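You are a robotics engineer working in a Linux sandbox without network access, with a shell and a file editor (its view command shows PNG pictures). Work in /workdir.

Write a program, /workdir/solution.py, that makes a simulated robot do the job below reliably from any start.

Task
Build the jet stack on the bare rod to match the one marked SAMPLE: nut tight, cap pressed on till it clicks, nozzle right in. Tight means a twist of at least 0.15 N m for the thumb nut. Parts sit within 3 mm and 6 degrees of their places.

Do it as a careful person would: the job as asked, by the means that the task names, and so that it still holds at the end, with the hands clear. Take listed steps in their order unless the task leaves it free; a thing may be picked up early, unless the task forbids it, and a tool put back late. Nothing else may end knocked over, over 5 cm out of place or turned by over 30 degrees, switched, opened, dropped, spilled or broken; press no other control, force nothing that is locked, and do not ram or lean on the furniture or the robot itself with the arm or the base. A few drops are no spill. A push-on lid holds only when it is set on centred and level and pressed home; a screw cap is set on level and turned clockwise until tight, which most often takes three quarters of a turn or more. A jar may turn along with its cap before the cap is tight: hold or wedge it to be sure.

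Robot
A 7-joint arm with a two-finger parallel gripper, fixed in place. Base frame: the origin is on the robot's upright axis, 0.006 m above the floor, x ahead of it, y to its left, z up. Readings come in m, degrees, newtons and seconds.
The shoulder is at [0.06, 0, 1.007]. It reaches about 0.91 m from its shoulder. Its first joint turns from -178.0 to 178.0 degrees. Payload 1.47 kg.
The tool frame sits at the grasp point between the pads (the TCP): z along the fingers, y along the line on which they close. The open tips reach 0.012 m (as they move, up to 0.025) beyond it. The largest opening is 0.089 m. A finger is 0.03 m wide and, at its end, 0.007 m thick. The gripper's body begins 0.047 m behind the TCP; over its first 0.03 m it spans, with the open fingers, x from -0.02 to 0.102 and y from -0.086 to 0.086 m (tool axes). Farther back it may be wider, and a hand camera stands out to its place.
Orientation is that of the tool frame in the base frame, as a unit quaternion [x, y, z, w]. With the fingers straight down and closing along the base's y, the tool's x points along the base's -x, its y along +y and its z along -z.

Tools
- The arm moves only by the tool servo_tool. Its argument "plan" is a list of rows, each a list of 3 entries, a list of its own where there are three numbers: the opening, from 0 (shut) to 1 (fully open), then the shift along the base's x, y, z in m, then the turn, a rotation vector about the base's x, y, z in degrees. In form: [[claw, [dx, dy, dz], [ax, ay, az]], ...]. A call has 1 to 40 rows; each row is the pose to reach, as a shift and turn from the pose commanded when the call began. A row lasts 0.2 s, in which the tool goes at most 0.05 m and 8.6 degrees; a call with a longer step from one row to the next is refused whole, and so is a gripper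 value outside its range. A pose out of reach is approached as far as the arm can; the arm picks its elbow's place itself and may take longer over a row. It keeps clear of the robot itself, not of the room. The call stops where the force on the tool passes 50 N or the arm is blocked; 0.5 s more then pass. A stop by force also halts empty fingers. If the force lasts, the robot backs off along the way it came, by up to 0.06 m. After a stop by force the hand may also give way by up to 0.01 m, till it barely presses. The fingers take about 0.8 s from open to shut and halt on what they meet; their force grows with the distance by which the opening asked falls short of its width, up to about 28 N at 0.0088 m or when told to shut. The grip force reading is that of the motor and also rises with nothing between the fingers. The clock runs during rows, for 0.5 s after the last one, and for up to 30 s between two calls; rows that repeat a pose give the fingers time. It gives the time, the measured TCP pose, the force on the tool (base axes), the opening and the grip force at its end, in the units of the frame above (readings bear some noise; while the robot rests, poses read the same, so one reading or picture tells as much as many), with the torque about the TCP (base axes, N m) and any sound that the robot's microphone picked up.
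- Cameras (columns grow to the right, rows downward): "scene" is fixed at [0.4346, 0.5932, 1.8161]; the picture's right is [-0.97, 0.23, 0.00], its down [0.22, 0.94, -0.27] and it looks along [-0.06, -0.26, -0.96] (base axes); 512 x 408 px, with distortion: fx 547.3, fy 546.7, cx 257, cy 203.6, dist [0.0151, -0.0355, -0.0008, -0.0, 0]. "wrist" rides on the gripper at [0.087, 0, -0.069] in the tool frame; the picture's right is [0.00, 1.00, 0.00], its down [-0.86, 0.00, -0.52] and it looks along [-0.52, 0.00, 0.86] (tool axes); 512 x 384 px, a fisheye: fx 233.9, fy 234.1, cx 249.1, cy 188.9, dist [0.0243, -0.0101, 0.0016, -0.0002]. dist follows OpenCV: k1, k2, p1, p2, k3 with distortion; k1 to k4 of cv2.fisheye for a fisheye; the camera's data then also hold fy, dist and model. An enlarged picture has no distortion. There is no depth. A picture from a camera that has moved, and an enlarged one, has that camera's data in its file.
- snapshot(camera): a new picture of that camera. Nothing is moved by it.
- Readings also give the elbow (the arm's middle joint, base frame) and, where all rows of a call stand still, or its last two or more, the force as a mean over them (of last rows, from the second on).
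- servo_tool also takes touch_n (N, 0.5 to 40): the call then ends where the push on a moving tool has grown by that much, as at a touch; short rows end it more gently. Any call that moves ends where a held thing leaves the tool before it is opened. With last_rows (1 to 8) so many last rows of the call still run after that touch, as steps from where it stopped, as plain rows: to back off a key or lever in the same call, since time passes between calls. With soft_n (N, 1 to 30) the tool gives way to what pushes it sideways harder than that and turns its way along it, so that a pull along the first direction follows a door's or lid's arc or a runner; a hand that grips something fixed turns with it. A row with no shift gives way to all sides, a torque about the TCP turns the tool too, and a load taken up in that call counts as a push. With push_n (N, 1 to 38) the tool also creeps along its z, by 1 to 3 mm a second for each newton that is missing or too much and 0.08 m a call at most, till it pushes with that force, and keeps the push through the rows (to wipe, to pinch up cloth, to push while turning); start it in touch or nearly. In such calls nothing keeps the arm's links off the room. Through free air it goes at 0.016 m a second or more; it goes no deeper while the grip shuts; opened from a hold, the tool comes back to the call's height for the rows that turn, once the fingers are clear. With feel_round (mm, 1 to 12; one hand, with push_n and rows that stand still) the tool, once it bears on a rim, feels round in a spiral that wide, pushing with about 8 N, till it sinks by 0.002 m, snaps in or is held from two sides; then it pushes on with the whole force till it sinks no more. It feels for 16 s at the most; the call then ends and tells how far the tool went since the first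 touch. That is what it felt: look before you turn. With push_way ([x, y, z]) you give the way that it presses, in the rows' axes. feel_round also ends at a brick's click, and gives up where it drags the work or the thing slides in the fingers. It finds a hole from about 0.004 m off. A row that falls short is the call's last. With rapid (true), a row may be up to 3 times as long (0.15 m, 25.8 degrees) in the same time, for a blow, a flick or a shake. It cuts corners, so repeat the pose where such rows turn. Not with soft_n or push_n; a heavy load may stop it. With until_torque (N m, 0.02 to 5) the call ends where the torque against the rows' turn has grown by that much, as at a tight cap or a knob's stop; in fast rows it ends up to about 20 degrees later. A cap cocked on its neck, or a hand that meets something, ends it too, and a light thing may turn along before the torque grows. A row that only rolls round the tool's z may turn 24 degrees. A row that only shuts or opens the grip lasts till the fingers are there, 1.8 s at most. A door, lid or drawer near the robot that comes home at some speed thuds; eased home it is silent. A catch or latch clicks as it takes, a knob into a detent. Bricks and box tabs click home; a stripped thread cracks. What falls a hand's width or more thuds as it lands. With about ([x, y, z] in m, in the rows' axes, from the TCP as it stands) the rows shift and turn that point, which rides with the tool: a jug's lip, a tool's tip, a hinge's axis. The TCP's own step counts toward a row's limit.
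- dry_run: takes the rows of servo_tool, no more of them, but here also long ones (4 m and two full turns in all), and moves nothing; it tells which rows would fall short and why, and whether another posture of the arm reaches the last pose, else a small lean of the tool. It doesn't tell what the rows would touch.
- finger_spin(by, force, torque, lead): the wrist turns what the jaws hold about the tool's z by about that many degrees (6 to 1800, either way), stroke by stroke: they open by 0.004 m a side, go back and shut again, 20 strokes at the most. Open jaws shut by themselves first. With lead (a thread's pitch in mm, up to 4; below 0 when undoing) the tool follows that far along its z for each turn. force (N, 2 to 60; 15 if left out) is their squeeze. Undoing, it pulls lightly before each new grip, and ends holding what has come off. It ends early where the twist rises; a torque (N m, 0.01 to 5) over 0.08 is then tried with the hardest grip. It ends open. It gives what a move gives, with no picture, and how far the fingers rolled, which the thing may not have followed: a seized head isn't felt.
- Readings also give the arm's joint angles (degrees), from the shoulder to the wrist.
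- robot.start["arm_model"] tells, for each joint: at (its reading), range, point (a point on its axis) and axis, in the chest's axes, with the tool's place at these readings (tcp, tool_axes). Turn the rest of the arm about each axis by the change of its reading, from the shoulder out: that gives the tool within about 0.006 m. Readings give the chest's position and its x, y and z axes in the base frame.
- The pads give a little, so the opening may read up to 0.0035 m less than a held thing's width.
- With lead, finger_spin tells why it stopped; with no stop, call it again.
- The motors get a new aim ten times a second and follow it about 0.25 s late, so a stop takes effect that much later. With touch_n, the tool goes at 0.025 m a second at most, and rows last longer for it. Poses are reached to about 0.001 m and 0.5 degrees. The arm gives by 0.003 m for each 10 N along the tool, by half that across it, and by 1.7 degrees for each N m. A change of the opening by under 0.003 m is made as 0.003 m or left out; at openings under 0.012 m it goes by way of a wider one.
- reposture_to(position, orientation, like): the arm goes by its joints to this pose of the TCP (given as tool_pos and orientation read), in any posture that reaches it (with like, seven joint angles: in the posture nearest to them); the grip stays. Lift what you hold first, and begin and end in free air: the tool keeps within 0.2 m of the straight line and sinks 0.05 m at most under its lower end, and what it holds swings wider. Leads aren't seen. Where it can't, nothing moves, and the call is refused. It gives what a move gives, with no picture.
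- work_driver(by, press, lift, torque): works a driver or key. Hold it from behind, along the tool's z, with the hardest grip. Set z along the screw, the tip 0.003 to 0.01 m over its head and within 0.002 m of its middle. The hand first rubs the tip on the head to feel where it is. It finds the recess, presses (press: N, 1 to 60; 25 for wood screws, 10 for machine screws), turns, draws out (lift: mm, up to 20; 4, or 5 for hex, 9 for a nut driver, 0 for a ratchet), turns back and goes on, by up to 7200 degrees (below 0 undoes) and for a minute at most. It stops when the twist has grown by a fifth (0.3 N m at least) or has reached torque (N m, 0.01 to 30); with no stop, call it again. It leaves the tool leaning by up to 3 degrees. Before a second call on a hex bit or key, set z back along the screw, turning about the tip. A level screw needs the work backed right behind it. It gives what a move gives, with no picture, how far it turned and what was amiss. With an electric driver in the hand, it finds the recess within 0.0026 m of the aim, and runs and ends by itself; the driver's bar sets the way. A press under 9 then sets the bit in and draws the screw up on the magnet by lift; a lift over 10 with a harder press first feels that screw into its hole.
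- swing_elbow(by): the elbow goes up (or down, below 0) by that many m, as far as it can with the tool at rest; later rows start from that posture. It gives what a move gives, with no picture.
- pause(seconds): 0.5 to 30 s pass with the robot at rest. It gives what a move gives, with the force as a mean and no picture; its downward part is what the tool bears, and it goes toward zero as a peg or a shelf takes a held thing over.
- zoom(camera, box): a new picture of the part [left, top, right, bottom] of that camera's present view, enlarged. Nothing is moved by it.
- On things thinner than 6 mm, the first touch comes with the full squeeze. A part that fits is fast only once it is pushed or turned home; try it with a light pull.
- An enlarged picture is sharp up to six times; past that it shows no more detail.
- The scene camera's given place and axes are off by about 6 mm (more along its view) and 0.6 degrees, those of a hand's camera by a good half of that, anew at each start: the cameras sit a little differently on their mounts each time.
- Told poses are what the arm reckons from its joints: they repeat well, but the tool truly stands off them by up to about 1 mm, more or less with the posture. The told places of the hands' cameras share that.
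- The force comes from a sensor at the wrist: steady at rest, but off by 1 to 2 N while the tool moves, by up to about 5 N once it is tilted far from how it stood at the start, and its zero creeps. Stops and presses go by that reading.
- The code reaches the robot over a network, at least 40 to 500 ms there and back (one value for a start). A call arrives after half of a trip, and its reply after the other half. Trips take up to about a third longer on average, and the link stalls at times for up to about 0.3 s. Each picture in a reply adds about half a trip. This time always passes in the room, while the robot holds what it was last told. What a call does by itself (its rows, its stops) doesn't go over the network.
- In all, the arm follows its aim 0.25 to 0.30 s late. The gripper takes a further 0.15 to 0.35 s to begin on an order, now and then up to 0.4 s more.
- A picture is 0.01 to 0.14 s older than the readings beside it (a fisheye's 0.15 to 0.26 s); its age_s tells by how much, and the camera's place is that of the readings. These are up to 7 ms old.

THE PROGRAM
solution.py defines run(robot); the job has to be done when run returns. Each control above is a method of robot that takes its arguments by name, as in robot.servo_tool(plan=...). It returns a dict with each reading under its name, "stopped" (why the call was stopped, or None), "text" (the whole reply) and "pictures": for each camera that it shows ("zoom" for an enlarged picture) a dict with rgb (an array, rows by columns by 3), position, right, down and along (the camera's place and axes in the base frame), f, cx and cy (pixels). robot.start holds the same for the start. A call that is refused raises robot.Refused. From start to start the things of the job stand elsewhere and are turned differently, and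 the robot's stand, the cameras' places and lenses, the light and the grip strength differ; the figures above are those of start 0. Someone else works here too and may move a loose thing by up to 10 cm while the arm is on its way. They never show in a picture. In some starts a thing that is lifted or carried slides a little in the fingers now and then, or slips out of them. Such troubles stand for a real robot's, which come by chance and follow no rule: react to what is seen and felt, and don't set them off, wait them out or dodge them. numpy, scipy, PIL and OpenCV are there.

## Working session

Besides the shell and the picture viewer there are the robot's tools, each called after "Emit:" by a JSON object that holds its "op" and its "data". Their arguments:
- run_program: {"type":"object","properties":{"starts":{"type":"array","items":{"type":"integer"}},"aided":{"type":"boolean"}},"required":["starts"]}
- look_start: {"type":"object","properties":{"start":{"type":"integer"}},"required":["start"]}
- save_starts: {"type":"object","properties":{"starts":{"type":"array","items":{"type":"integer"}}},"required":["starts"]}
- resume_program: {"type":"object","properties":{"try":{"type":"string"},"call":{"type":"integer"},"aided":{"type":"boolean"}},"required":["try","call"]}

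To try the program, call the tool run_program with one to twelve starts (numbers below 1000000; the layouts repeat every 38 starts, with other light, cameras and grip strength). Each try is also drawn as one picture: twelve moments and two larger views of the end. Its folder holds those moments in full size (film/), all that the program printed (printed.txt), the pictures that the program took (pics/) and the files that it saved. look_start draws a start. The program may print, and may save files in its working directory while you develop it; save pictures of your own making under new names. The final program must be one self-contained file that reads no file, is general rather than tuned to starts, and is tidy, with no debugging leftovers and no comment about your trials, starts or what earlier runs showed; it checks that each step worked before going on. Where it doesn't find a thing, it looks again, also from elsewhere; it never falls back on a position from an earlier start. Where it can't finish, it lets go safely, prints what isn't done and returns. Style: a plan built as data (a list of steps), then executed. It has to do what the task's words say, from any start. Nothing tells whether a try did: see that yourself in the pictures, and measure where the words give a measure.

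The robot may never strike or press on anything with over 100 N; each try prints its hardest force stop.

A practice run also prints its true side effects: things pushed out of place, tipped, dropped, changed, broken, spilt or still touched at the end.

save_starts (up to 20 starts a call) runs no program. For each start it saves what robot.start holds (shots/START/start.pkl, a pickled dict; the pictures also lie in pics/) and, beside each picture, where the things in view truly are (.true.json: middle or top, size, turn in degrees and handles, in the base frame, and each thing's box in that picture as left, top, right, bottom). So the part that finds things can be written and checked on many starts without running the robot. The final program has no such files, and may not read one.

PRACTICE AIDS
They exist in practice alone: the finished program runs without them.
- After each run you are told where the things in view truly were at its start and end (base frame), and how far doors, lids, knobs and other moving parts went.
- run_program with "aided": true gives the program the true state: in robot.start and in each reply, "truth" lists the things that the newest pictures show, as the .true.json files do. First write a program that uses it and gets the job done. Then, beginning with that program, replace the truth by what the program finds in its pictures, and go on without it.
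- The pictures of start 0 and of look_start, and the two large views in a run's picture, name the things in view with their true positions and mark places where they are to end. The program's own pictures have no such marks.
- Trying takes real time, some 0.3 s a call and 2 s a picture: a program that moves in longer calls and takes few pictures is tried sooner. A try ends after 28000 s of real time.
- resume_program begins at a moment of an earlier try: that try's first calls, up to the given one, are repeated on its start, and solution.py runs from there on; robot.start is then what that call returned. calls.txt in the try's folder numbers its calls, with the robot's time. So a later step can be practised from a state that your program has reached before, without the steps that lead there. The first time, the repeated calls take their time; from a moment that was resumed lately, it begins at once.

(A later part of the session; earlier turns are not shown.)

```bash
cd /workdir && ls && wc -l src/* && cat dev/build.py && python dev/build.py && ls runs 2>/dev/null | tail -5
```

```text
dev
old
pics
runs
shots
solution.py
src
start0
view
   99 src/00_head.py
   81 src/10_shape.py
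  101 src/20_parts.py
  197 src/30_view.py
  167 src/35_find.py
  218 src/40_model.py
  207 src/50_arm.py
  174 src/60_look.py
  180 src/65_grasp.py
  270 src/70_job.py
   56 src/90_run.py
 1750 total
"""build.py [extra.py | final]"""
import sys,glob,re,ast
src=''.join(open(f).read() for f in sorted(glob.glob('/workdir/src/*.py')))
if sys.argv[1:]==['final']:
    drop=set()
    for n in ast.walk(ast.parse(src)):
        if isinstance(n,ast.Expr) and isinstance(n.value,ast.Call) and getattr(n.value.func,'id','')=='note': drop|=set(range(n.lineno,n.end_lineno+1))
    src=''.join(l for i,l in enumerate(src.splitlines(True),1) if i not in drop)
    src=re.sub(r'\n{4,}','\n\n\n',src)
else:
    src+='\n_RESUME = None\n'; tail=''
    for f in sys.argv[1:]:
        if ':' in f:
            import pickle,base64
            d,tag,*c=f.split(':'); st=pickle.load(open(f'/workdir/runs/{d}/state.pkl','rb'))[tag]; st.update(step=int(c[0])) if c else 0; st['start']['pictures']['wrist'].pop('rgb',None); print('resume',d,'call',st['call'])
            src+=f'import pickle, base64\n_RESUME = pickle.loads(base64.b64decode({base64.b64encode(pickle.dumps(st))!r}))\n'
        elif f.startswith('n='): tail+=f'del PLAN[{f[2:]}:]\n'
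        else: src+='\n\n'+open(f).read()
    src+=open('/workdir/dev/wrap.py').read()+tail
compile(src,'solution.py','exec'); open('/workdir/solution.py','w').write(src); print(len(src.splitlines()),'lines')
1816 lines
025_start11
025_start12
025_start19
025_start27
025_start28
```

```bash
cd /workdir && cat src/70_job.py src/90_run.py
```

```text
# ---------------------------------------------------------------- handling the parts

class Handler(Scout):
    """Picks parts up and puts them down."""

    def __init__(self, robot):
        super().__init__(robot)
        self.held = None

    def begin(self, ways, opening, aim):
        """Goes to where the first of ways begins that the arm can get to."""
        load = self.held.pose(hull(self.held.part)) if self.held else np.empty((0, 3))
        for way in ways[:12]:
            self.arm.opening = opening + (way.hold.width if way.hold else 0)
            if self.arm.travel(self.room, way, load):
                note("begin", aim, way.cost, way.gap, angle(way.poses[1].axis, -Z))
                return way
        raise Trouble(f"the hand cannot {aim}")

    @contextmanager
    def way_back(self):
        """On any trouble, the hand first returns to where it is now."""
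        arm, start = self.arm, self.arm.pose
        try:
            yield
        except Trouble:
            while True:
                self.notice_loss()
                with suppress(Slipped):
                    arm.glide(start, 0.04)
                    break
            raise

    def notice_loss(self):
        """Opens the fingers again if they have lost their part."""
        self.arm.rest()
        if self.held and (self.arm.width < self.held.width - 6 * MM and self.arm.reading["finger_force"] < 5):
            self.let_go()

    def let_go(self):
        self.hint = flat(self.arm.pose(self.held.pose.p)) + Z * self.room.level
        self.arm.set_opening(max(self.held.width, self.arm.width) + PLAY)
        self.held = None

    def pick(self, part):
        arm, room = self.arm, self.room
        way = self.begin(plan_grasps(arm, room, part), PLAY, f"get at the {part.name}")
        was = room.loose.pop(part)
        view = self.look(middle(part, was), part.size + 0.018)
        match, pose = fit_resting(view, part, [was], 0.015)
        note("pick", part.name, match, (pose.p - was.p) * 1e3, "lean", angle(was.axis, Z))
        if match < 0.42 or apart(pose.p, was.p) > 5 * MM:
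            raise Trouble(f"the {part.name} is not where it was")
        pose.p[2], over = was.p[2], arm.pose.p[2]
        with self.way_back():
            if arm.feed(pose @ was.inv @ way.poses[1], Z, slow=4 * MM):
                raise Trouble("the hand met something")
            arm.set_opening((way.hold.width if way.hold.square else min(2 * part.radius, part.height)) - SQUEEZE)
            self.held = way.hold
            self.handled.add(part)
            arm.glide(arm.pose + Z * (over - arm.pose.p[2]), 0.06)
        self.check_hold()

    def check_hold(self):
        """Finds out how the part sits in the fingers now."""
        arm, part = self.arm, self.held.part
        self.notice_loss()
        if not self.held:
            raise Slipped(f"the {part.name} is not in the fingers")
        if not self.held.square:
            return
        view = self.eyes.close(middle(part, arm.pose @ self.held.pose), part.size + 0.012)
        match, pose = fit_held(view, part, view.tool @ self.held.pose)
        pose = view.tool.inv @ pose
        note("held", part.name, match, "shift", (pose.p - self.held.pose.p) * 1e3, "turn", rotvec(pose.R @ self.held.pose.R.T), "w", arm.width * 1e3)
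        if match < 0.38:
            raise Trouble(f"the {part.name} does not sit well in the fingers")
        self.held.pose = pose

    def put_down(self):
        arm, part = self.arm, self.held.part
        way = self.begin(plan_landings(arm, self.room, self.held), arm.opening, f"put the {part.name} down")
        with self.way_back():
            arm.feed(way.poses[1] + Z * -2 * MM, Z, slow=8 * MM)
            lowering = swivel(self.held, arm.pose, 36)
            if lowering:
                arm.work("servo_tool", plan=arm.rows(lowering[:1] * 4 + lowering), push_n=6, push_way=[0, 0, -1])
            self.let_go()
        arm.glide(way.poses[-1], 0.06)

    def fetch(self, part):
        """Gets a part into the fingers in a way that suits its seat, shifting or righting it first if need be."""
        for tries in range(7):
            self.locate(part)
            self.pick(part)
            if suits(self.room, self.held, leeway=2.5 * MM) and (tries > 3 or not self.held.askew):
                return
            self.put_down()
        raise Trouble(f"no good hold was had on the {part.name}")

    def recover(self):
        """After a trouble: frees the hand and forgets where the loose parts were, as they may have moved."""
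        self.notice_loss()
        if self.held:
            self.put_down()
        self.mapped = False


class Fitter(Handler):
    """Builds the stack."""
    TIGHT = 0.18        # N m, with a margin over the 0.15 that is asked
    TWIST = 0.22        # N m, at which the tightening ends
    SEARCH = [0 * X] + [turn(Z, a) @ X * r * MM for r, angles in ((1, (0, 180, 60, 240, 120, 300)), (1.9, range(0, 360, 45)))
                        for a in angles]

    def sight_stand(self):
        """Where the stand is as seen from here, so that the errors of the camera's place cancel."""
        room, held = self.room, self.held
        view = self.look(room.stand(Z * 0.05), 0.06, without=(STAND,))
        if held:
            view.screen(held.part.shape, view.tool @ held.pose)
        match, stand = refine(view, assembly(room.built), room.stand, loosely(1 * MM, 0.3, 0, 0.5 * MM))
        note("stand", match, (stand.p - room.stand.p) * 1e3)
        return stand if match > 0.35 and np.linalg.norm(stand.p - room.stand.p) < 3 * MM else room.stand

    def bring_to_stand(self):
        """Carries the held part over the rod, or in front of the port."""
        arm, room, part = self.arm, self.room, self.held.part
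        seats = [room.stand @ seat for seat in seat_poses(self.held)]
        out = room.stand.R[:, 0] * 0.027 if part is NOZZLE else Z * (ROD_TOP + 0.016 - part.seat)
        ways = [Way(0, [seat + out + Z * 0.04 * (part is NOZZLE), seat + out, seat, seat + seat.axis * -0.06])
                for seat in seats]
        way = self.begin(roomy(arm, room, ways, hand_points(self.held.width + PLAY), (STAND,)), arm.opening,
                         "get to the stand")
        if part is NOZZLE:
            arm.glide(way.poses[1], 0.025, touch_n=3)

    def short_of(self, seat):
        return (seat.inv @ self.arm.pose @ self.held.pose).p[2]

    def offer(self, seat, aim):
        """Feeds the held part toward its seat, off its middle by aim, until it bears on something.
        Tells how far it is then from where it can get without force."""
        arm, part = self.arm, self.held.part
        past_rod_tip = [ROD_TOP - 0.013 - part.seat] * (part.kind == "skirt")
        for stop in (*past_rod_tip, min(part.proud - 3 * MM, -2 * MM)):
            carried = arm.pose @ self.held.pose
            tool = Pose(seat(aim + Z * stop), swing(carried.axis, seat.axis) @ carried.R) @ self.held.pose.inv
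            slow = 0.036 if part in (RING, NUT) else 0.018
            if self.short_of(seat) > stop + MM and arm.feed(tool, seat.axis, slow, touch=7):
                break
        if self.short_of(seat) > part.proud + 2.5 * MM:
            self.check_hold()
        note("offer", part.name, aim * 1e3, (seat.inv @ arm.read_pose() @ self.held.pose).p * 1e3)
        return self.short_of(seat) - part.proud

    def work_home(self, seat):
        """Feeds the held part to its seat, feeling for the way on wherever it catches."""
        aim = 0 * X
        left = self.offer(seat, aim)
        while left > 2.5 * MM:
            for shift in self.SEARCH:
                self.arm.glide(self.arm.pose + seat.axis * 2.5 * MM, 0.02)
                now = self.offer(seat, aim + shift)
                if now < max(left - 3 * MM, 2.5 * MM):
                    aim, left = aim + shift, now
                    break
            else:
                raise Trouble(f"the {self.held.part.name} catches on its way")

    def check_seat(self, part, proud, within):
        """Makes sure by eye that a part sits straight, and no farther out than it should."""
        seat = self.room.stand @ seat_of(part)
        view = self.look(middle(part, seat), part.size + 0.02, without=(part,))
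        match, pose = fit_seated(view, part, seat, (0, 6 * MM))
        note("seated", part.name, match, seat.inv(pose.p) * 1e3, angle(pose.axis, seat.axis))
        if match < 0.4 or not is_seated(pose, seat, proud + within):
            pose = self.find_on_stand(part)
            if not pose or not is_seated(pose, seat, proud + within):
                raise Trouble(f"the {part.name} is not on its seat")

    def put_on(self, part):
        arm, room = self.arm, self.room
        self.locate(part)
        if is_seated(room.loose[part], room.stand @ seat_of(part), part.proud + 2 * MM):
            del room.loose[part]
        else:
            self.fetch(part)
            self.bring_to_stand()
            arm.heard.clear()
            with self.way_back():
                seat = self.sight_stand() @ seat_of(part)
                self.check_hold()
                if not suits(room, self.held, leeway=3.5 * MM):
                    raise Trouble(f"the {part.name} has shifted in the fingers")
                self.work_home(seat)
                self.let_go()
            arm.glide(arm.pose + arm.pose.axis * -0.06, 0.06)
            self.check_seat(part, part.proud, 2 * MM)
        room.built.append(part)

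    def hover(self, height, opening, aim):
        """Brings the upright hand over the rod. Gives the pose that has the fingertips at height."""
        reach = Z * (height + finger_reach(opening))
        tools = [Pose(self.room.stand(reach), hand_axes(yaw, 0)) for yaw in range(0, 360, 15)]
        ways = [Way(0, [tool + Z * 0.04, tool]) for tool in tools]
        way = self.begin(roomy(self.arm, self.room, ways, hand_points(opening), (STAND,)), opening, aim)
        return Pose(self.sight_stand()(reach), way.poses[1].R)

    def tighten_nut(self):
        arm = self.arm
        nut = self.find_on_stand(NUT)
        if not nut:
            raise Trouble("the thumb nut is not seen on the rod")
        tool = self.hover(nut.p[2] - self.room.level + 5 * MM, 2 * NUT.radius + PLAY, "get at the thumb nut")
        with self.way_back():
            if arm.feed(tool, Z, slow=0.01):
                raise Trouble("the hand met something")
            for _ in range(5):
                stopped = arm.work("finger_spin", by=1800, force=15, torque=self.TWIST, lead=1.0) or ""
                arm.opening = arm.width
                if stopped:
                    break
        arm.glide(arm.pose + Z * 0.06, 0.06)
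        self.check_seat(NUT, 0, 1.5 * MM)
        twists = [self.TWIST] * ("torque asked for" in stopped) + re.findall(r"([\d.]+) N m", stopped)
        if not any(float(twist) >= self.TIGHT for twist in twists):
            raise Trouble(f"the thumb nut has not taken the full twist ({stopped})")

    def press(self, tool, out, is_home):
        """Presses with the shut fingers against the direction out, harder and harder till is_home()."""
        arm = self.arm
        if not arm.feed(tool + out * -6 * MM, out, slow=0.018):
            raise Trouble("there is nothing to press")
        for force in (8, 16, 24, 32, 38, 38):
            stopped = arm.work("servo_tool", plan=arm.rows([arm.pose] * 6), push_n=force, push_way=(-out).tolist())
            note("press", force, (arm.pose.p - tool.p) @ out * 1e3)
            if stopped or is_home():
                break
        home, unsprung = is_home(), arm.pose + out * (0.015 + force * 0.8 * MM)
        arm.work("servo_tool", plan=arm.rows(arm.line(unsprung, 0.02)))
        return home

    def press_cap(self):
        tool = self.hover(CAP.seat + CAP.height, 0, "get over the cold cap")
        with self.way_back():
            if not self.press(tool, Z, lambda: self.arm.heard):
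                raise Trouble("the cold cap has not clicked")
        self.arm.glide(tool + Z * 0.045, 0.06)
        self.check_seat(CAP, 0, 2 * MM)

    def press_nozzle(self):
        arm, room = self.arm, self.room
        out = room.stand.R[:, 0]
        tail = (room.stand @ seat_of(NOZZLE))(Z * NOZZLE.height)
        tool = Pose(tail + out * PAD + Z * (finger_reach(0) - 11 * MM), hand_axes(heading(-out), 0))
        ways = [Way(0, [tool + (out * 0.02 + Z * 0.04), tool + out * 0.02, tool])]
        way = self.begin(roomy(arm, room, ways, hand_points(0), (STAND,)), 0, "get behind the ejector nozzle")
        with self.way_back():
            if arm.glide(way.poses[1], 0.025, touch_n=3):
                raise Trouble("the hand met something")
            if not self.press(tool, out, lambda: (arm.pose.p - tool.p) @ out < 1.2 * MM):
                raise Trouble("the ejector nozzle does not go right in")
        arm.glide(way.poses[0], 0.06)
        self.check_seat(NOZZLE, 0, 2 * MM)

    def stand_clear(self):
        self.look_at(self.room.stand(Z * 0.09), heading(self.room.back) + 45, 15, 45, 0.33)


# ---------------------------------------------------------------- the plan

@dataclass
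class Step:
    aim: str
    action: callable
    arguments: tuple = ()
    attempts: int = 3


def placing(part):
    return Step(f"put the {part.name} in its place", Fitter.put_on, (part,), attempts=12)


PLAN = [
    Step("find the bare stand and the sample", Fitter.find_stands),
    Step("measure the stand", Fitter.measure_stands),
    *map(placing, STACK),
    placing(NUT),
    Step("tighten the thumb nut", Fitter.tighten_nut),
    placing(CAP),
    Step("press the cold cap on till it clicks", Fitter.press_cap),
    placing(NOZZLE),
    Step("push the ejector nozzle right in", Fitter.press_nozzle),
    Step("take the hand clear", Fitter.stand_clear),
]


def carry_out(fitter, step):
    """Tells whether the step worked within its attempts."""
    for _ in range(step.attempts):
        try:
            note(mark(fitter, step))
            step.action(fitter, *step.arguments)
            return True
        except Trouble as trouble:
            print(f"Could not {step.aim}: {trouble}")
        for _ in range(3):
            with suppress(Trouble):
                fitter.recover()
                break
    return False


def run(robot):
    fitter = Fitter(robot)
    for number, step in enumerate(PLAN):
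        if not carry_out(fitter, step):
            print("Not done: " + "; ".join(step.aim for step in PLAN[number:]))
            if fitter.room:
                with suppress(Trouble):
                    fitter.stand_clear()
            return
    print("The stack is built: nut tight, cap clicked on, nozzle right in.")
```

Emit:
{"op": "run_program", "data": {"starts": [10,11,19,27,28], "aided": true}}

```text
start 10: the program ran to its end; ended at 876 s after 396 calls; force stops 0; side effects: none; picture: runs/026_start10/film.png
truly, at the start (base frame, m): splash ring middle [0.647, 0.14, 0.737], turned 30.0 degrees; widest chimney middle [0.485, -0.024, 0.748], turned 52.0 degrees; widest skirt middle [0.422, -0.306, 0.742], turned 119.0 degrees; wide chimney middle [0.565, -0.344, 0.746], turned 36.0 degrees; wide skirt middle [0.603, 0.035, 0.742], turned -54.0 degrees; narrow chimney middle [0.627, -0.077, 0.745], turned -22.0 degrees; narrow skirt middle [0.411, -0.177, 0.742], turned -77.0 degrees; narrowest chimney middle [0.37, -0.417, 0.744], turned 61.0 degrees; narrowest skirt middle [0.477, 0.134, 0.739], turned 168.0 degrees; ejector nozzle middle [0.693, -0.26, 0.74], turned -95.0 degrees; thumb nut middle [0.545, -0.445, 0.739], turned -150.0 degrees; cold cap middle [0.606, -0.546, 0.739], turned -97.0 degrees
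truly, at the end (base frame, m): splash ring middle [0.567, -0.162, 0.767], turned -1.0 degrees; widest chimney middle [0.567, -0.162, 0.778], turned 64.0 degrees; widest skirt middle [0.567, -0.161, 0.795], turned 147.0 degrees; wide chimney middle [0.567, -0.161, 0.813], turned 64.0 degrees; wide skirt middle [0.567, -0.162, 0.828], turned -82.0 degrees; narrow chimney middle [0.567, -0.162, 0.845], turned -24.0 degrees; narrow skirt middle [0.567, -0.161, 0.859], turned -74.0 degrees; narrowest chimney middle [0.567, -0.161, 0.875], turned 110.0 degrees; narrowest skirt middle [0.567, -0.161, 0.885], turned 130.0 degrees; ejector nozzle middle [0.56, -0.217, 0.75], turned 112.0 degrees; cold cap middle [0.566, -0.161, 0.915], turned -40.0 degrees
The stack is built: nut tight, cap clicked on, nozzle right in.

start 11: the program ran to its end; ended at 810 s after 373 calls; force stops 0; side effects: none; picture: runs/026_start11/film.png
truly, at the start (base frame, m): splash ring middle [0.577, 0.123, 0.74], turned -2.0 degrees; widest chimney middle [0.624, 0.32, 0.751], turned 130.0 degrees; widest skirt middle [0.683, -0.303, 0.745], turned 154.0 degrees; wide chimney middle [0.569, -0.24, 0.749], turned 127.0 degrees; wide skirt middle [0.593, 0.232, 0.745], turned 68.0 degrees; narrow chimney middle [0.501, -0.203, 0.748], turned -147.0 degrees; narrow skirt middle [0.547, 0.021, 0.745], turned -121.0 degrees; narrowest chimney middle [0.524, -0.427, 0.747], turned 135.0 degrees; narrowest skirt middle [0.691, -0.124, 0.742], turned -102.0 degrees; ejector nozzle middle [0.788, -0.06, 0.743], turned -78.0 degrees; thumb nut middle [0.586, -0.3, 0.741], turned -40.0 degrees; cold cap middle [0.646, -0.203, 0.742], turned -59.0 degrees
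truly, at the end (base frame, m): splash ring middle [0.648, 0.008, 0.77], turned 0.0 degrees; widest chimney middle [0.648, 0.009, 0.781], turned 91.0 degrees; widest skirt middle [0.648, 0.009, 0.798], turned 167.0 degrees; wide chimney middle [0.648, 0.009, 0.816], turned 168.0 degrees; wide skirt middle [0.648, 0.009, 0.831], turned 49.0 degrees; narrow chimney middle [0.648, 0.009, 0.848], turned -105.0 degrees; narrow skirt middle [0.648, 0.009, 0.861], turned -119.0 degrees; narrowest chimney middle [0.648, 0.009, 0.877], turned -173.0 degrees; narrowest skirt middle [0.648, 0.008, 0.887], turned -90.0 degrees; ejector nozzle middle [0.65, -0.048, 0.752], turned 121.0 degrees; cold cap middle [0.648, 0.009, 0.918], turned -32.0 degrees
Looking again: the stands are not in view
The stack is built: nut tight, cap clicked on, nozzle right in.

start 19: the program ran to its end; ended at 824 s after 366 calls; force stops 0; side effects: none; picture: runs/026_start19/film.png
truly, at the start (base frame, m): splash ring middle [0.303, 0.519, 0.744], turned 94.0 degrees; widest chimney middle [0.546, 0.587, 0.755], turned 5.0 degrees; widest skirt middle [0.509, 0.461, 0.749], turned 19.0 degrees; wide chimney middle [0.548, 0.353, 0.753], turned -96.0 degrees; wide skirt middle [0.145, 0.582, 0.749], turned -166.0 degrees; narrow chimney middle [0.364, 0.475, 0.752], turned -145.0 degrees; narrow skirt middle [0.438, 0.409, 0.749], turned 135.0 degrees; narrowest chimney middle [0.345, 0.633, 0.751], turned 145.0 degrees; narrowest skirt middle [0.234, 0.635, 0.746], turned 32.0 degrees; ejector nozzle middle [0.618, 0.486, 0.747], turned -42.0 degrees; thumb nut middle [0.593, 0.227, 0.745], turned 35.0 degrees; cold cap middle [0.696, 0.289, 0.746], turned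 48.0 degrees
truly, at the end (base frame, m): splash ring middle [0.417, 0.543, 0.774], turned 101.0 degrees; widest chimney middle [0.417, 0.542, 0.784], turned 17.0 degrees; widest skirt middle [0.417, 0.542, 0.801], turned 7.0 degrees; wide chimney middle [0.417, 0.542, 0.819], turned -107.0 degrees; wide skirt middle [0.417, 0.542, 0.834], turned 156.0 degrees; narrow chimney middle [0.417, 0.542, 0.851], turned -152.0 degrees; narrow skirt middle [0.417, 0.542, 0.865], turned -118.0 degrees; narrowest chimney middle [0.417, 0.543, 0.881], turned 122.0 degrees; narrowest skirt middle [0.417, 0.542, 0.891], turned 4.0 degrees; ejector nozzle middle [0.462, 0.508, 0.756], turned 105.0 degrees; cold cap middle [0.417, 0.542, 0.922], turned 36.0 degrees
Could not put the cold cap in its place: stopped in row 6: the held thing left the tool
The stack is built: nut tight, cap clicked on, nozzle right in.

start 27: the program ran to its end; ended at 862 s after 413 calls; force stops 0; side effects: none; picture: runs/026_start27/film.png
truly, at the start (base frame, m): splash ring middle [0.057, 0.452, 0.744], turned -23.0 degrees; widest chimney middle [-0.051, 0.44, 0.755], turned -1.0 degrees; widest skirt middle [0.175, 0.62, 0.749], turned -100.0 degrees; wide chimney middle [0.492, 0.567, 0.753], turned 125.0 degrees; wide skirt middle [-0.179, 0.55, 0.749], turned 41.0 degrees; narrow chimney middle [0.276, 0.438, 0.752], turned -148.0 degrees; narrow skirt middle [0.309, 0.599, 0.749], turned -47.0 degrees; narrowest chimney middle [0.386, 0.563, 0.751], turned -109.0 degrees; narrowest skirt middle [-0.103, 0.369, 0.746], turned 60.0 degrees; ejector nozzle middle [0.287, 0.693, 0.747], turned 38.0 degrees; thumb nut middle [0.451, 0.408, 0.745], turned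 57.0 degrees; cold cap middle [0.382, 0.442, 0.746], turned -169.0 degrees
truly, at the end (base frame, m): splash ring middle [0.188, 0.521, 0.774], turned -13.0 degrees; widest chimney middle [0.187, 0.52, 0.785], turned -51.0 degrees; widest skirt middle [0.187, 0.52, 0.802], turned -90.0 degrees; wide chimney middle [0.188, 0.521, 0.82], turned 180.0 degrees; wide skirt middle [0.187, 0.52, 0.835], turned -8.0 degrees; narrow chimney middle [0.188, 0.52, 0.852], turned -138.0 degrees; narrow skirt middle [0.187, 0.521, 0.866], turned -42.0 degrees; narrowest chimney middle [0.188, 0.521, 0.882], turned -93.0 degrees; narrowest skirt middle [0.187, 0.52, 0.892], turned 26.0 degrees; ejector nozzle middle [0.242, 0.53, 0.756], turned 162.0 degrees; cold cap middle [0.187, 0.52, 0.922], turned -149.0 degrees
Could not put the splash ring in its place: the splash ring is not where it was
The stack is built: nut tight, cap clicked on, nozzle right in.

start 28: the program ran to its end; ended at 883 s after 365 calls; force stops 0; side effects: none; picture: runs/026_start28/film.png
truly, at the start (base frame, m): splash ring middle [0.275, 0.588, 0.738], turned 146.0 degrees; widest chimney middle [0.222, 0.476, 0.749], turned 29.0 degrees; widest skirt middle [0.759, 0.258, 0.743], turned -29.0 degrees; wide chimney middle [0.615, 0.241, 0.747], turned 158.0 degrees; wide skirt middle [0.38, 0.685, 0.743], turned -174.0 degrees; narrow chimney middle [0.339, 0.364, 0.746], turned 156.0 degrees; narrow skirt middle [0.435, 0.305, 0.743], turned -122.0 degrees; narrowest chimney middle [0.393, 0.243, 0.745], turned 11.0 degrees; narrowest skirt middle [0.583, 0.486, 0.74], turned -121.0 degrees; ejector nozzle middle [0.704, 0.362, 0.741], turned -42.0 degrees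; thumb nut middle [0.656, 0.106, 0.74], turned 24.0 degrees; cold cap middle [0.743, 0.158, 0.74], turned 94.0 degrees
truly, at the end (base frame, m): splash ring middle [0.478, 0.406, 0.768], turned 112.0 degrees; widest chimney middle [0.478, 0.406, 0.779], turned 15.0 degrees; widest skirt middle [0.478, 0.406, 0.796], turned -33.0 degrees; wide chimney middle [0.478, 0.406, 0.814], turned 179.0 degrees; wide skirt middle [0.478, 0.406, 0.829], turned 118.0 degrees; narrow chimney middle [0.477, 0.407, 0.846], turned 167.0 degrees; narrow skirt middle [0.477, 0.407, 0.86], turned -117.0 degrees; narrowest chimney middle [0.477, 0.407, 0.876], turned 18.0 degrees; narrowest skirt middle [0.478, 0.407, 0.886], turned -104.0 degrees; ejector nozzle middle [0.518, 0.367, 0.751], turned 137.0 degrees; cold cap middle [0.477, 0.406, 0.916], turned 145.0 degrees
The stack is built: nut tight, cap clicked on, nozzle right in.
```

```bash
cd /workdir && cat src/00_head.py src/10_shape.py src/20_parts.py src/50_arm.py
```

```text
"""Builds the jet stack on the bare rod so that it matches the sample.

Lengths are in metres and angles in degrees, except for the drawings of the
parts and of the hand, which are in millimetres.
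"""
import re
from contextlib import contextmanager, suppress
from dataclasses import dataclass
from functools import lru_cache
from itertools import groupby, product

import cv2
import numpy as np
from scipy.optimize import least_squares
from scipy.sparse.csgraph import dijkstra
from scipy.spatial.transform import Rotation

MM = 1e-3
X, Y, Z = np.eye(3)


class Trouble(Exception):
    """A step did not work, and may be tried again."""


class Slipped(Trouble):
    """The held part has left the fingers."""


# ---------------------------------------------------------------- geometry

def unit(v):
    v = np.asarray(v, float)
    return v / (np.linalg.norm(v, axis=-1, keepdims=True) + 1e-15)


def turn(axis, degrees):
    return Rotation.from_rotvec(unit(axis) * np.radians(degrees)).as_matrix()


def rotvec(matrix):
    return Rotation.from_matrix(matrix).as_rotvec(degrees=True)


def angle(a, b):
    return np.degrees(np.arccos(np.clip(unit(a) @ unit(b), -1, 1)))


def swing(a, b):
    """The least turn that takes direction a to direction b."""
    return turn(np.cross(a, b), angle(a, b))


def heading(v):
    return np.degrees(np.arctan2(v[1], v[0]))


def flat(v):
    return np.asarray(v, float) * (1, 1, 0)


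def apart(a, b):
    """Distance as seen from above."""
    return np.linalg.norm(flat(a - b), axis=-1)


class Pose:
    """A place p and axes R. pose @ other chains poses, pose(points) maps points."""

    def __init__(self, p=(0, 0, 0), R=np.eye(3)):
        self.p, self.R = np.array(p, float), np.array(R, float)

    def __call__(self, points):
        return np.asarray(points) @ self.R.T + self.p

    def __matmul__(self, other):
        return Pose(self(other.p), self.R @ other.R)

    def __add__(self, shift):
        return Pose(self.p + shift, self.R)

    @property
    def inv(self):
        return Pose(-self.p @ self.R, self.R.T)

    @property
    def axis(self):
        return self.R[:, 2]

    def nudged(self, twist):
        """Shifted by twist[:3] and turned in place by twist[3:] (radians)."""
        return Pose(self.p + twist[:3], Rotation.from_rotvec(twist[3:]).as_matrix() @ self.R)

    def twist_to(self, other):
        return np.r_[other.p - self.p, np.radians(rotvec(other.R @ self.R.T))]


def upright(pose):
    return Pose(pose.p, swing(pose.axis, Z) @ pose.R)

# ---------------------------------------------------------------- shapes

class Body:
    """A section (radius, height) swept round an axis: round, or with flat sides."""
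    CELL = 0.1 * MM

    def __init__(self, section, sides=0, pose=Pose()):
        self.section, self.sides, self.pose = np.array(section, float) * MM, sides, pose
        cells = np.round(self.section / self.CELL).astype(np.int32) + (0, 4)
        solid = np.zeros(cells.max(0)[::-1] + 4, np.uint8)
        cv2.fillPoly(solid, [cells], 1)
        self.solid = cv2.erode(solid, np.ones((5, 5), np.uint8)) > 0

    def outline(self, a):
        """Points of the cross-section of radius 1 at the angles a, and its direction there."""
        face, scale = a, np.ones_like(a)
        if self.sides:
            step = 2 * np.pi / self.sides
            face = np.round(a / step) * step
            scale = 1 / np.cos(a - face)
        return (np.c_[scale * np.cos(a), scale * np.sin(a), 0 * a],
                np.c_[-np.sin(face), np.cos(face), 0 * a])

    def contains(self, points):
        x, y, z = np.moveaxis(self.pose.inv(points), -1, 0)
        r = np.hypot(x, y)
        if self.sides:
            step = 2 * np.pi / self.sides
            r = r * np.cos((np.arctan2(y, x) + step / 2) % step - step / 2)
        rows, cols = self.solid.shape
        return self.solid[np.clip(z / self.CELL + 4.5, 0, rows - 1).astype(int),
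                          np.minimum(r / self.CELL + 0.5, cols - 1).astype(int)]

    def edges(self, eye, gap):
        """Points, about gap apart, on rims, ridges and outlines as seen from eye."""
        eye = self.pose.inv(eye)
        points, ways = [], []
        for (r, z), (r2, z2) in zip(self.section, np.roll(self.section, -1, 0)):
            if r == 0:
                continue
            count = 12 * int(np.ceil(2 * np.pi * r / gap / 12))
            rim, way = self.outline((np.arange(count) + 0.5) * 2 * np.pi / count)
            points.append(rim * r + Z * z)
            ways.append(way)
            if z == z2 or r2 == 0:
                continue
            if self.sides:
                angles = (np.arange(self.sides) + 0.5) * 2 * np.pi / self.sides
            else:
                cosine = (r + (r2 - r) * (eye[2] - z) / (z2 - z)) / (np.hypot(*eye[:2]) + 1e-9)
                if abs(cosine) > 0.98:
                    continue
                angles = np.arctan2(eye[1], eye[0]) + np.arccos(cosine) * np.array([-1, 1])
            count = int(np.hypot(r2 - r, z2 - z) / gap)
            for out in self.outline(angles)[0]:
                line = out * (r2 - r) + Z * (z2 - z)
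                points.append(out * r + Z * z + np.outer((np.arange(count) + 0.5) / max(count, 1), line))
                ways.append(np.tile(unit(line), (count, 1)))
        return self.pose(np.vstack(points)), np.vstack(ways) @ self.pose.R.T


class Shape:
    """A rigid thing made of bodies."""
    SIGHT = np.r_[0.4:4:0.4, 4:20:1, 20:70:2] * MM

    def __init__(self, *bodies):
        self.bodies = bodies

    def contains(self, points):
        return np.any([body.contains(points) for body in self.bodies], axis=0)

    def hides(self, eye, points):
        return self.contains(points[:, None] + unit(eye - points)[:, None] * self.SIGHT[:, None]).any(1)

    def edges(self, eye, gap):
        """The edge points that the thing itself leaves in sight, and their directions."""
        points, ways = map(np.vstack, zip(*(body.edges(eye, gap) for body in self.bodies)))
        seen = ~self.hides(eye, points)
        return points[seen], ways[seen]



# ---------------------------------------------------------------- the parts

def tube(outer, inner, height, bevel):
    return Shape(Body([(inner + bevel, 0), (outer, 0), (outer, height - 0.15),
                       (inner + bevel, height), (inner, height - bevel), (inner, bevel)]))


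@dataclass(eq=False)
class Part:
    """A loose part. Its own frame has z along its axis, from the end that goes on first."""
    name: str
    kind: str
    metal: str
    shape: Shape
    bands: list         # where the fingers can hold it: (from, to, radius) along its axis
    leans: tuple        # the angles between its axis and the upright at which it can rest
    seat: float         # how high above the bench it sits in the sample
    proud: float = 0    # how far short of its seat it stays until it is turned or pressed home

    def __post_init__(self):
        self.bands, self.seat, self.proud = np.array(self.bands) * MM, self.seat * MM, self.proud * MM
        self.section = np.vstack([body.section for body in self.shape.bodies])
        self.radius, self.height = self.bands[0, 2], self.section[:, 1].max()
        self.size = np.hypot(self.radius, self.height / 2)


def chimney(size, radius, height, seat):
    return Part(f"{size} chimney", "tube", "steel", tube(radius, radius - 2.6, height, 0.6),
                [(0, height, radius)], (0, 90), seat)


def skirt(size, radius, shoulder, spigot, seat):
    top = [(spigot, 14), (spigot, 18.6), (spigot - 1.35, 20), (3.3, 20)] if spigot else [(3.3, 14)]
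    section = [(3.3, 9), (radius - 5.2, 9), (radius - 5.2, 0), (radius, 0), (radius, 9), (shoulder, 14)] + top
    return Part(f"{size} skirt", "skirt", "steel", Shape(Body(section)),
                [(0, 9, radius)] + [(14, 18.6, spigot)] * bool(spigot), (0, 180, 142, 90), seat)


RING = Part("splash ring", "tube", "copper", tube(29.4, 24.4, 10, 1.25), [(0, 10, 29.4)], (0, 90), 30)
NUT = Part("thumb nut", "nut", "brass",
           Shape(Body([(3.3, 1), (4.3, 0), (6.8, 0), (6.8, 3), (10.8, 3), (10.8, 13), (3.3, 13)])),
           [(3, 13, 11)], (0, 180, 90), 160, proud=6)
CAP = Part("cold cap", "cap", "copper",
           Shape(Body([(0, 9), (3.3, 9), (3.3, 0), (14, 0), (14, 13), (13, 14), (0, 14)])),
           [(0, 13, 14)], (0, 180, 90), 176, proud=1)
NOZZLE = Part("ejector nozzle", "nozzle", "brass",
              Shape(Body([(0, 0), (4.2, 0), (5.5, 1.3), (5.5, 15), (0, 15)]),
                    Body([(0, 15), (8, 15), (8, 37), (0, 37)], sides=6),
                    Body([(0, 37), (5, 37), (5, 41.3), (4.3, 42), (0, 42)])),
              [(15, 37, 9.2)], (90,), 18, proud=4)
STACK = [chimney("widest", 24, 32, 30), RING, skirt("widest", 29.5, 19.5, 16.1, 53),
         chimney("wide", 19, 28, 67), skirt("wide", 24.5, 14.5, 11.1, 86),
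         chimney("narrow", 14, 26, 100), skirt("narrow", 19.5, 10, 6.6, 117),
         chimney("narrowest", 9.5, 24, 131), skirt("narrowest", 15, 8, 0, 146)]
PARTS = [*STACK, NUT, CAP, NOZZLE]
TALLEST = STACK[0].height

# A stand's frame: on the bench under its rod, x out of its port, y toward the wall.
ROD_TOP = 183.4 * MM
PORT_MOUTH = 50 * MM
STAND = Shape(
    Body([(0, 6), (32.9, 6), (32.9, 29), (31.9, 30), (21.1, 30), (21.1, 34.5), (19.6, 36), (2.95, 36),
          (2.95, 181.4), (1.95, 183.4), (0, 183.4)]),
    Body([(0, 30), (11, 30), (11, 49.9), (7, 50), (5.8, 48.8), (5.8, 31), (0, 31)],
         pose=Pose(Z * NOZZLE.seat, turn(Y, 90))),
    *(Body([(0, 6), (4, 6), (4, 9), (0, 9)], 6, Pose((x * MM, y * MM, 0))) for x in (-44, 44) for y in (-40, 40)))


def seat_of(part):
    """A part's pose in its stand's frame once it is home."""
    if part is NOZZLE:
        return Pose((PORT_MOUTH - part.bands[0, 0], 0, part.seat), turn(Y, 90))
    return Pose(Z * part.seat)


def assembly(parts):
    return Shape(*STAND.bodies, *(Body(body.section / MM, body.sides, seat_of(part) @ body.pose)
                                  for part in parts for body in part.shape.bodies))


def middle(part, pose):
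    return pose(Z * part.height / 2)


def lowest(part, pose):
    """The height of a part's lowest point."""
    return pose.p[2] + (part.section @ (-np.hypot(*pose.axis[:2]), pose.axis[2])).min()


def resting(part, spot, axes):
    """A part's pose with those axes and its middle over spot, which is on the bench."""
    pose = Pose(spot - axes[:, 2] * part.height / 2, axes)
    return pose + Z * (spot[2] - lowest(part, pose))


def hull(part):
    """Points round a part."""
    a = np.radians(range(0, 360, 20))
    return np.vstack([np.c_[np.cos(a) * part.radius, np.sin(a) * part.radius, 0 * a + z] for z in (0, part.height)])

# ---------------------------------------------------------------- moving

@dataclass
class Way:
    """Tool poses to be passed in straight lines, one choice among many."""
    cost: float
    poses: list
    hold: object = None
    gap: float = np.inf
    postures: np.ndarray = None


def cheapest(choices):
    return sorted((choice for choice in choices if np.isfinite(choice.cost)), key=lambda choice: choice.cost)


class Arm:
    """Moves the tool and keeps track of its pose, which the readings give only roughly."""

    def __init__(self, robot):
        self.robot, self.reading = robot, robot.start
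        self.chain = Chain(robot.start)
        self.pose = self.read_pose()
        self.opening = robot.start["width"]
        self.rested, self.heard = True, []

    @property
    def joints(self):
        return np.array(self.reading["joint angles"])

    @property
    def width(self):
        return self.reading["width"]

    @property
    def force(self):
        return np.array(self.reading["wrist_force"])

    def read_pose(self):
        return Pose(self.reading["tool_pos"], Rotation.from_quat(self.reading["orientation"]).as_matrix())

    def call(self, control, **arguments):
        self.rested = control == "pause"
        try:
            self.reading = getattr(self.robot, control)(**arguments)
        except self.robot.Refused as refusal:
            raise Trouble(f"{control} was refused: {refusal}") from None
        self.heard += [sound for sound in ("snap", "click") if sound in str(self.reading.get("heard"))]
        return self.reading["stopped"]

    def rest(self):
        if not self.rested:
            self.call("pause", seconds=0.5)

    def fail(self, reason):
        """Gives a move up, once the arm has come to rest."""
        self.rest()
        self.pose = self.read_pose()
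        raise (Slipped if "left the tool" in reason else Trouble)(reason.split(";")[0])

    def rows(self, poses):
        claw = float(np.clip(self.opening / FULL_OPENING, 0, 1))
        return [[claw, (pose.p - self.pose.p).tolist(), rotvec(pose.R @ self.pose.R.T).tolist()] for pose in poses]

    def line(self, target, speed, start=None):
        """Poses, one a row, on the straight way to target."""
        start = start or self.pose
        twist = start.twist_to(target)
        count = int(max(np.linalg.norm(twist[:3]) / (0.2 * speed), np.linalg.norm(twist[3:]) / 0.14)) + 1
        return [start.nudged(twist * (row + 1) / count) for row in range(count)]

    def follow(self, poses, **options):
        """Runs through poses. Tells whether a touch ended the move early."""
        while poses:
            turned = [np.linalg.norm(rotvec(pose.R @ self.pose.R.T)) > 160 for pose in poses[:40]]
            count = turned.index(True) if any(turned) else len(turned)
            start, goal = self.pose, poses[count - 1]
            stopped = self.call("servo_tool", plan=self.rows(poses[:count]), **options)
            poses, self.pose = poses[count:], self.read_pose()
            if stopped and "as much as was asked" in stopped:
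                way = unit(goal.p - start.p)
                self.pose = Pose(start.p + way * (way @ (self.pose.p - start.p)), goal.R)
                return True
            if stopped:
                self.fail(stopped)
            if np.linalg.norm(self.pose.p - goal.p) > 6 * MM or np.linalg.norm(rotvec(self.pose.R @ goal.R.T)) > 3:
                self.fail("the arm fell short")
            self.pose = goal
        return False

    def glide(self, target, speed=0.1, **options):
        return self.follow(self.line(target, speed), **options)

    def feed(self, target, out, slow, touch=3.0):
        """Lines up with target and goes to it against the direction out, the last stretch slowly.
        Tells whether a touch ended that early."""
        distance = (self.pose.p - target.p) @ out
        self.glide(target + out * distance, 0.05)
        near = target + out * min(slow, distance)
        return self.follow(self.line(near, 0.025) + self.line(target, 0.006, near), touch_n=touch)

    def work(self, control, **arguments):
        """Runs a control that leaves the tool at a pose of its own finding. Tells why it stopped, if it did."""
        stopped = self.call(control, **arguments)
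        self.pose = self.read_pose()
        return stopped

    def set_opening(self, opening):
        self.opening = min(opening, FULL_OPENING)
        self.call("servo_tool", plan=self.rows([self.pose]))

    def reposture(self, joints):
        """Goes by the joints, which brings back an elbow that has wandered off. Tells whether it could."""
        pose = self.chain.poses(joints)[0]
        try:
            stopped = self.call("reposture_to", position=pose.p.tolist(), like=joints.tolist(),
                                orientation=Rotation.from_matrix(pose.R).as_quat().tolist())
        except Trouble:
            return False
        self.pose = self.read_pose()
        if stopped:
            self.fail(stopped)
        return True

    def ranked(self, ways):
        """The ways that the arm can follow, with its postures filled in, the best first."""
        joints, postures, strains = None, [], []
        for poses in zip(*(way.poses for way in ways)):
            joints, strain = self.chain.solve(poses, joints)
            postures.append(joints)
            strains.append(strain)
        for way, joints, strain in zip(ways, zip(*postures), zip(*strains)):
            way.postures = np.array(joints)
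            way.cost += max(strain) + np.linalg.norm(joints[0] - self.joints) / 1000
        return cheapest(ways)

    def sweep(self, a, b, step=0.04):
        """Postures on the way from joints a to joints b, the hand moving by step at most."""
        p, R = self.chain.forward(np.linspace(a, b, 13))[:2]
        turns = Rotation.from_matrix(R[1:] @ R[:-1].transpose(0, 2, 1)).magnitude()
        count = 12 * max(np.linalg.norm(np.diff(p, axis=0), axis=1).max() / step, turns.max() / 0.13)
        return np.linspace(a, b, int(max(count, np.abs(b - a).max() / 10)) + 2)[1:]

    def route(self, room, goal, skin):
        """The postures through which the arm gets to the joints goal without touching anything."""
        posts = room.posts()
        nodes = [self.joints, goal]
        ends = self.chain.poses(nodes)
        for joints, end in zip(nodes[:2], ends):
            inward = unit(flat(self.chain.shoulder - end.p))
            detours = [end + (Z * max(room.level + height - end.p[2], 0.02) + shift) for height in (0.14, 0.29)
                       for shift in (0 * X, -0.06 * room.back, -0.14 * room.back, 0.1 * inward, 0.2 * inward)]
            found, strain = self.chain.solve(detours, joints)
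            nodes += list(found[np.isfinite(strain)])
            hubs = [Pose(room.stand((x, -0.06, 0.29)), hand_axes(heading(room.back) + 180, 0)) for x in (-0.2, 0, 0.2)]
            found, strain = self.chain.solve(hubs)
            nodes += [np.r_[hub[:6], joints[6]] for hub in found[np.isfinite(strain)]]
        end_gaps = [room.travel_gap(end(skin), posts) for end in ends]

        def is_clear(a, b):
            postures = self.sweep(a, b, 0.015)
            for pose in self.chain.poses(postures):
                need = min(0.02, *(gap - 0.4 * abs(gap) + 0.15 * np.linalg.norm(pose.p - end.p)
                                   for gap, end in zip(end_gaps, ends)))
                if room.travel_gap(pose(skin), posts) < need:
                    return False
            return room.arm_gaps(postures, posts).min() > 0.01

        nodes = np.array(nodes)
        places = self.chain.forward(nodes)[0]
        costs = (0.1 + np.linalg.norm(places[:, None] - places, axis=2)
                 + np.linalg.norm(nodes[:, None] - nodes, axis=2) / 400)
        cleared = set()
        while True:
            previous = dijkstra(costs, indices=1, return_predecessors=True)[1]
            if previous[0] < 0:
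                return None
            path = [0]
            while path[-1] != 1:
                path.append(previous[path[-1]])
            for a, b in zip(path, path[1:]):
                if (a, b) not in cleared and not is_clear(nodes[a], nodes[b]):
                    costs[a, b] = costs[b, a] = 0
                    break
                cleared.add((a, b))
            else:
                return nodes[path]

    def travel(self, room, way, load=np.empty((0, 3))):
        """Goes round everything to where way begins, feeling its way where it is tight. Tells whether it could."""
        target, skin = way.poses[0], np.vstack([hand_points(max(self.width, self.opening)), load])
        path = self.route(room, way.postures[0], skin)
        if path is None:
            return False
        if abs(self.joints[2]) > 30 and self.reposture(path[1]):
            path[0] = path[1]
        poses = [self.pose]
        for pose in self.chain.poses(np.vstack([self.sweep(a, b) for a, b in zip(path, path[1:])]))[:-1] + [target]:
            poses += self.line(pose, 0.24, poses[-1])
        posts = room.posts()
        tight = [room.hand_gap(pose(skin), posts) < 0.01 for pose in poses + [target]]
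        for careful, rows in groupby(enumerate(poses[1:] + [target]), lambda row: any(tight[row[0]:row[0] + 2])):
            if self.follow([pose for _, pose in rows], **({"touch_n": 8} if careful else {})):
                self.fail("the hand met something on its way")
        return True
```

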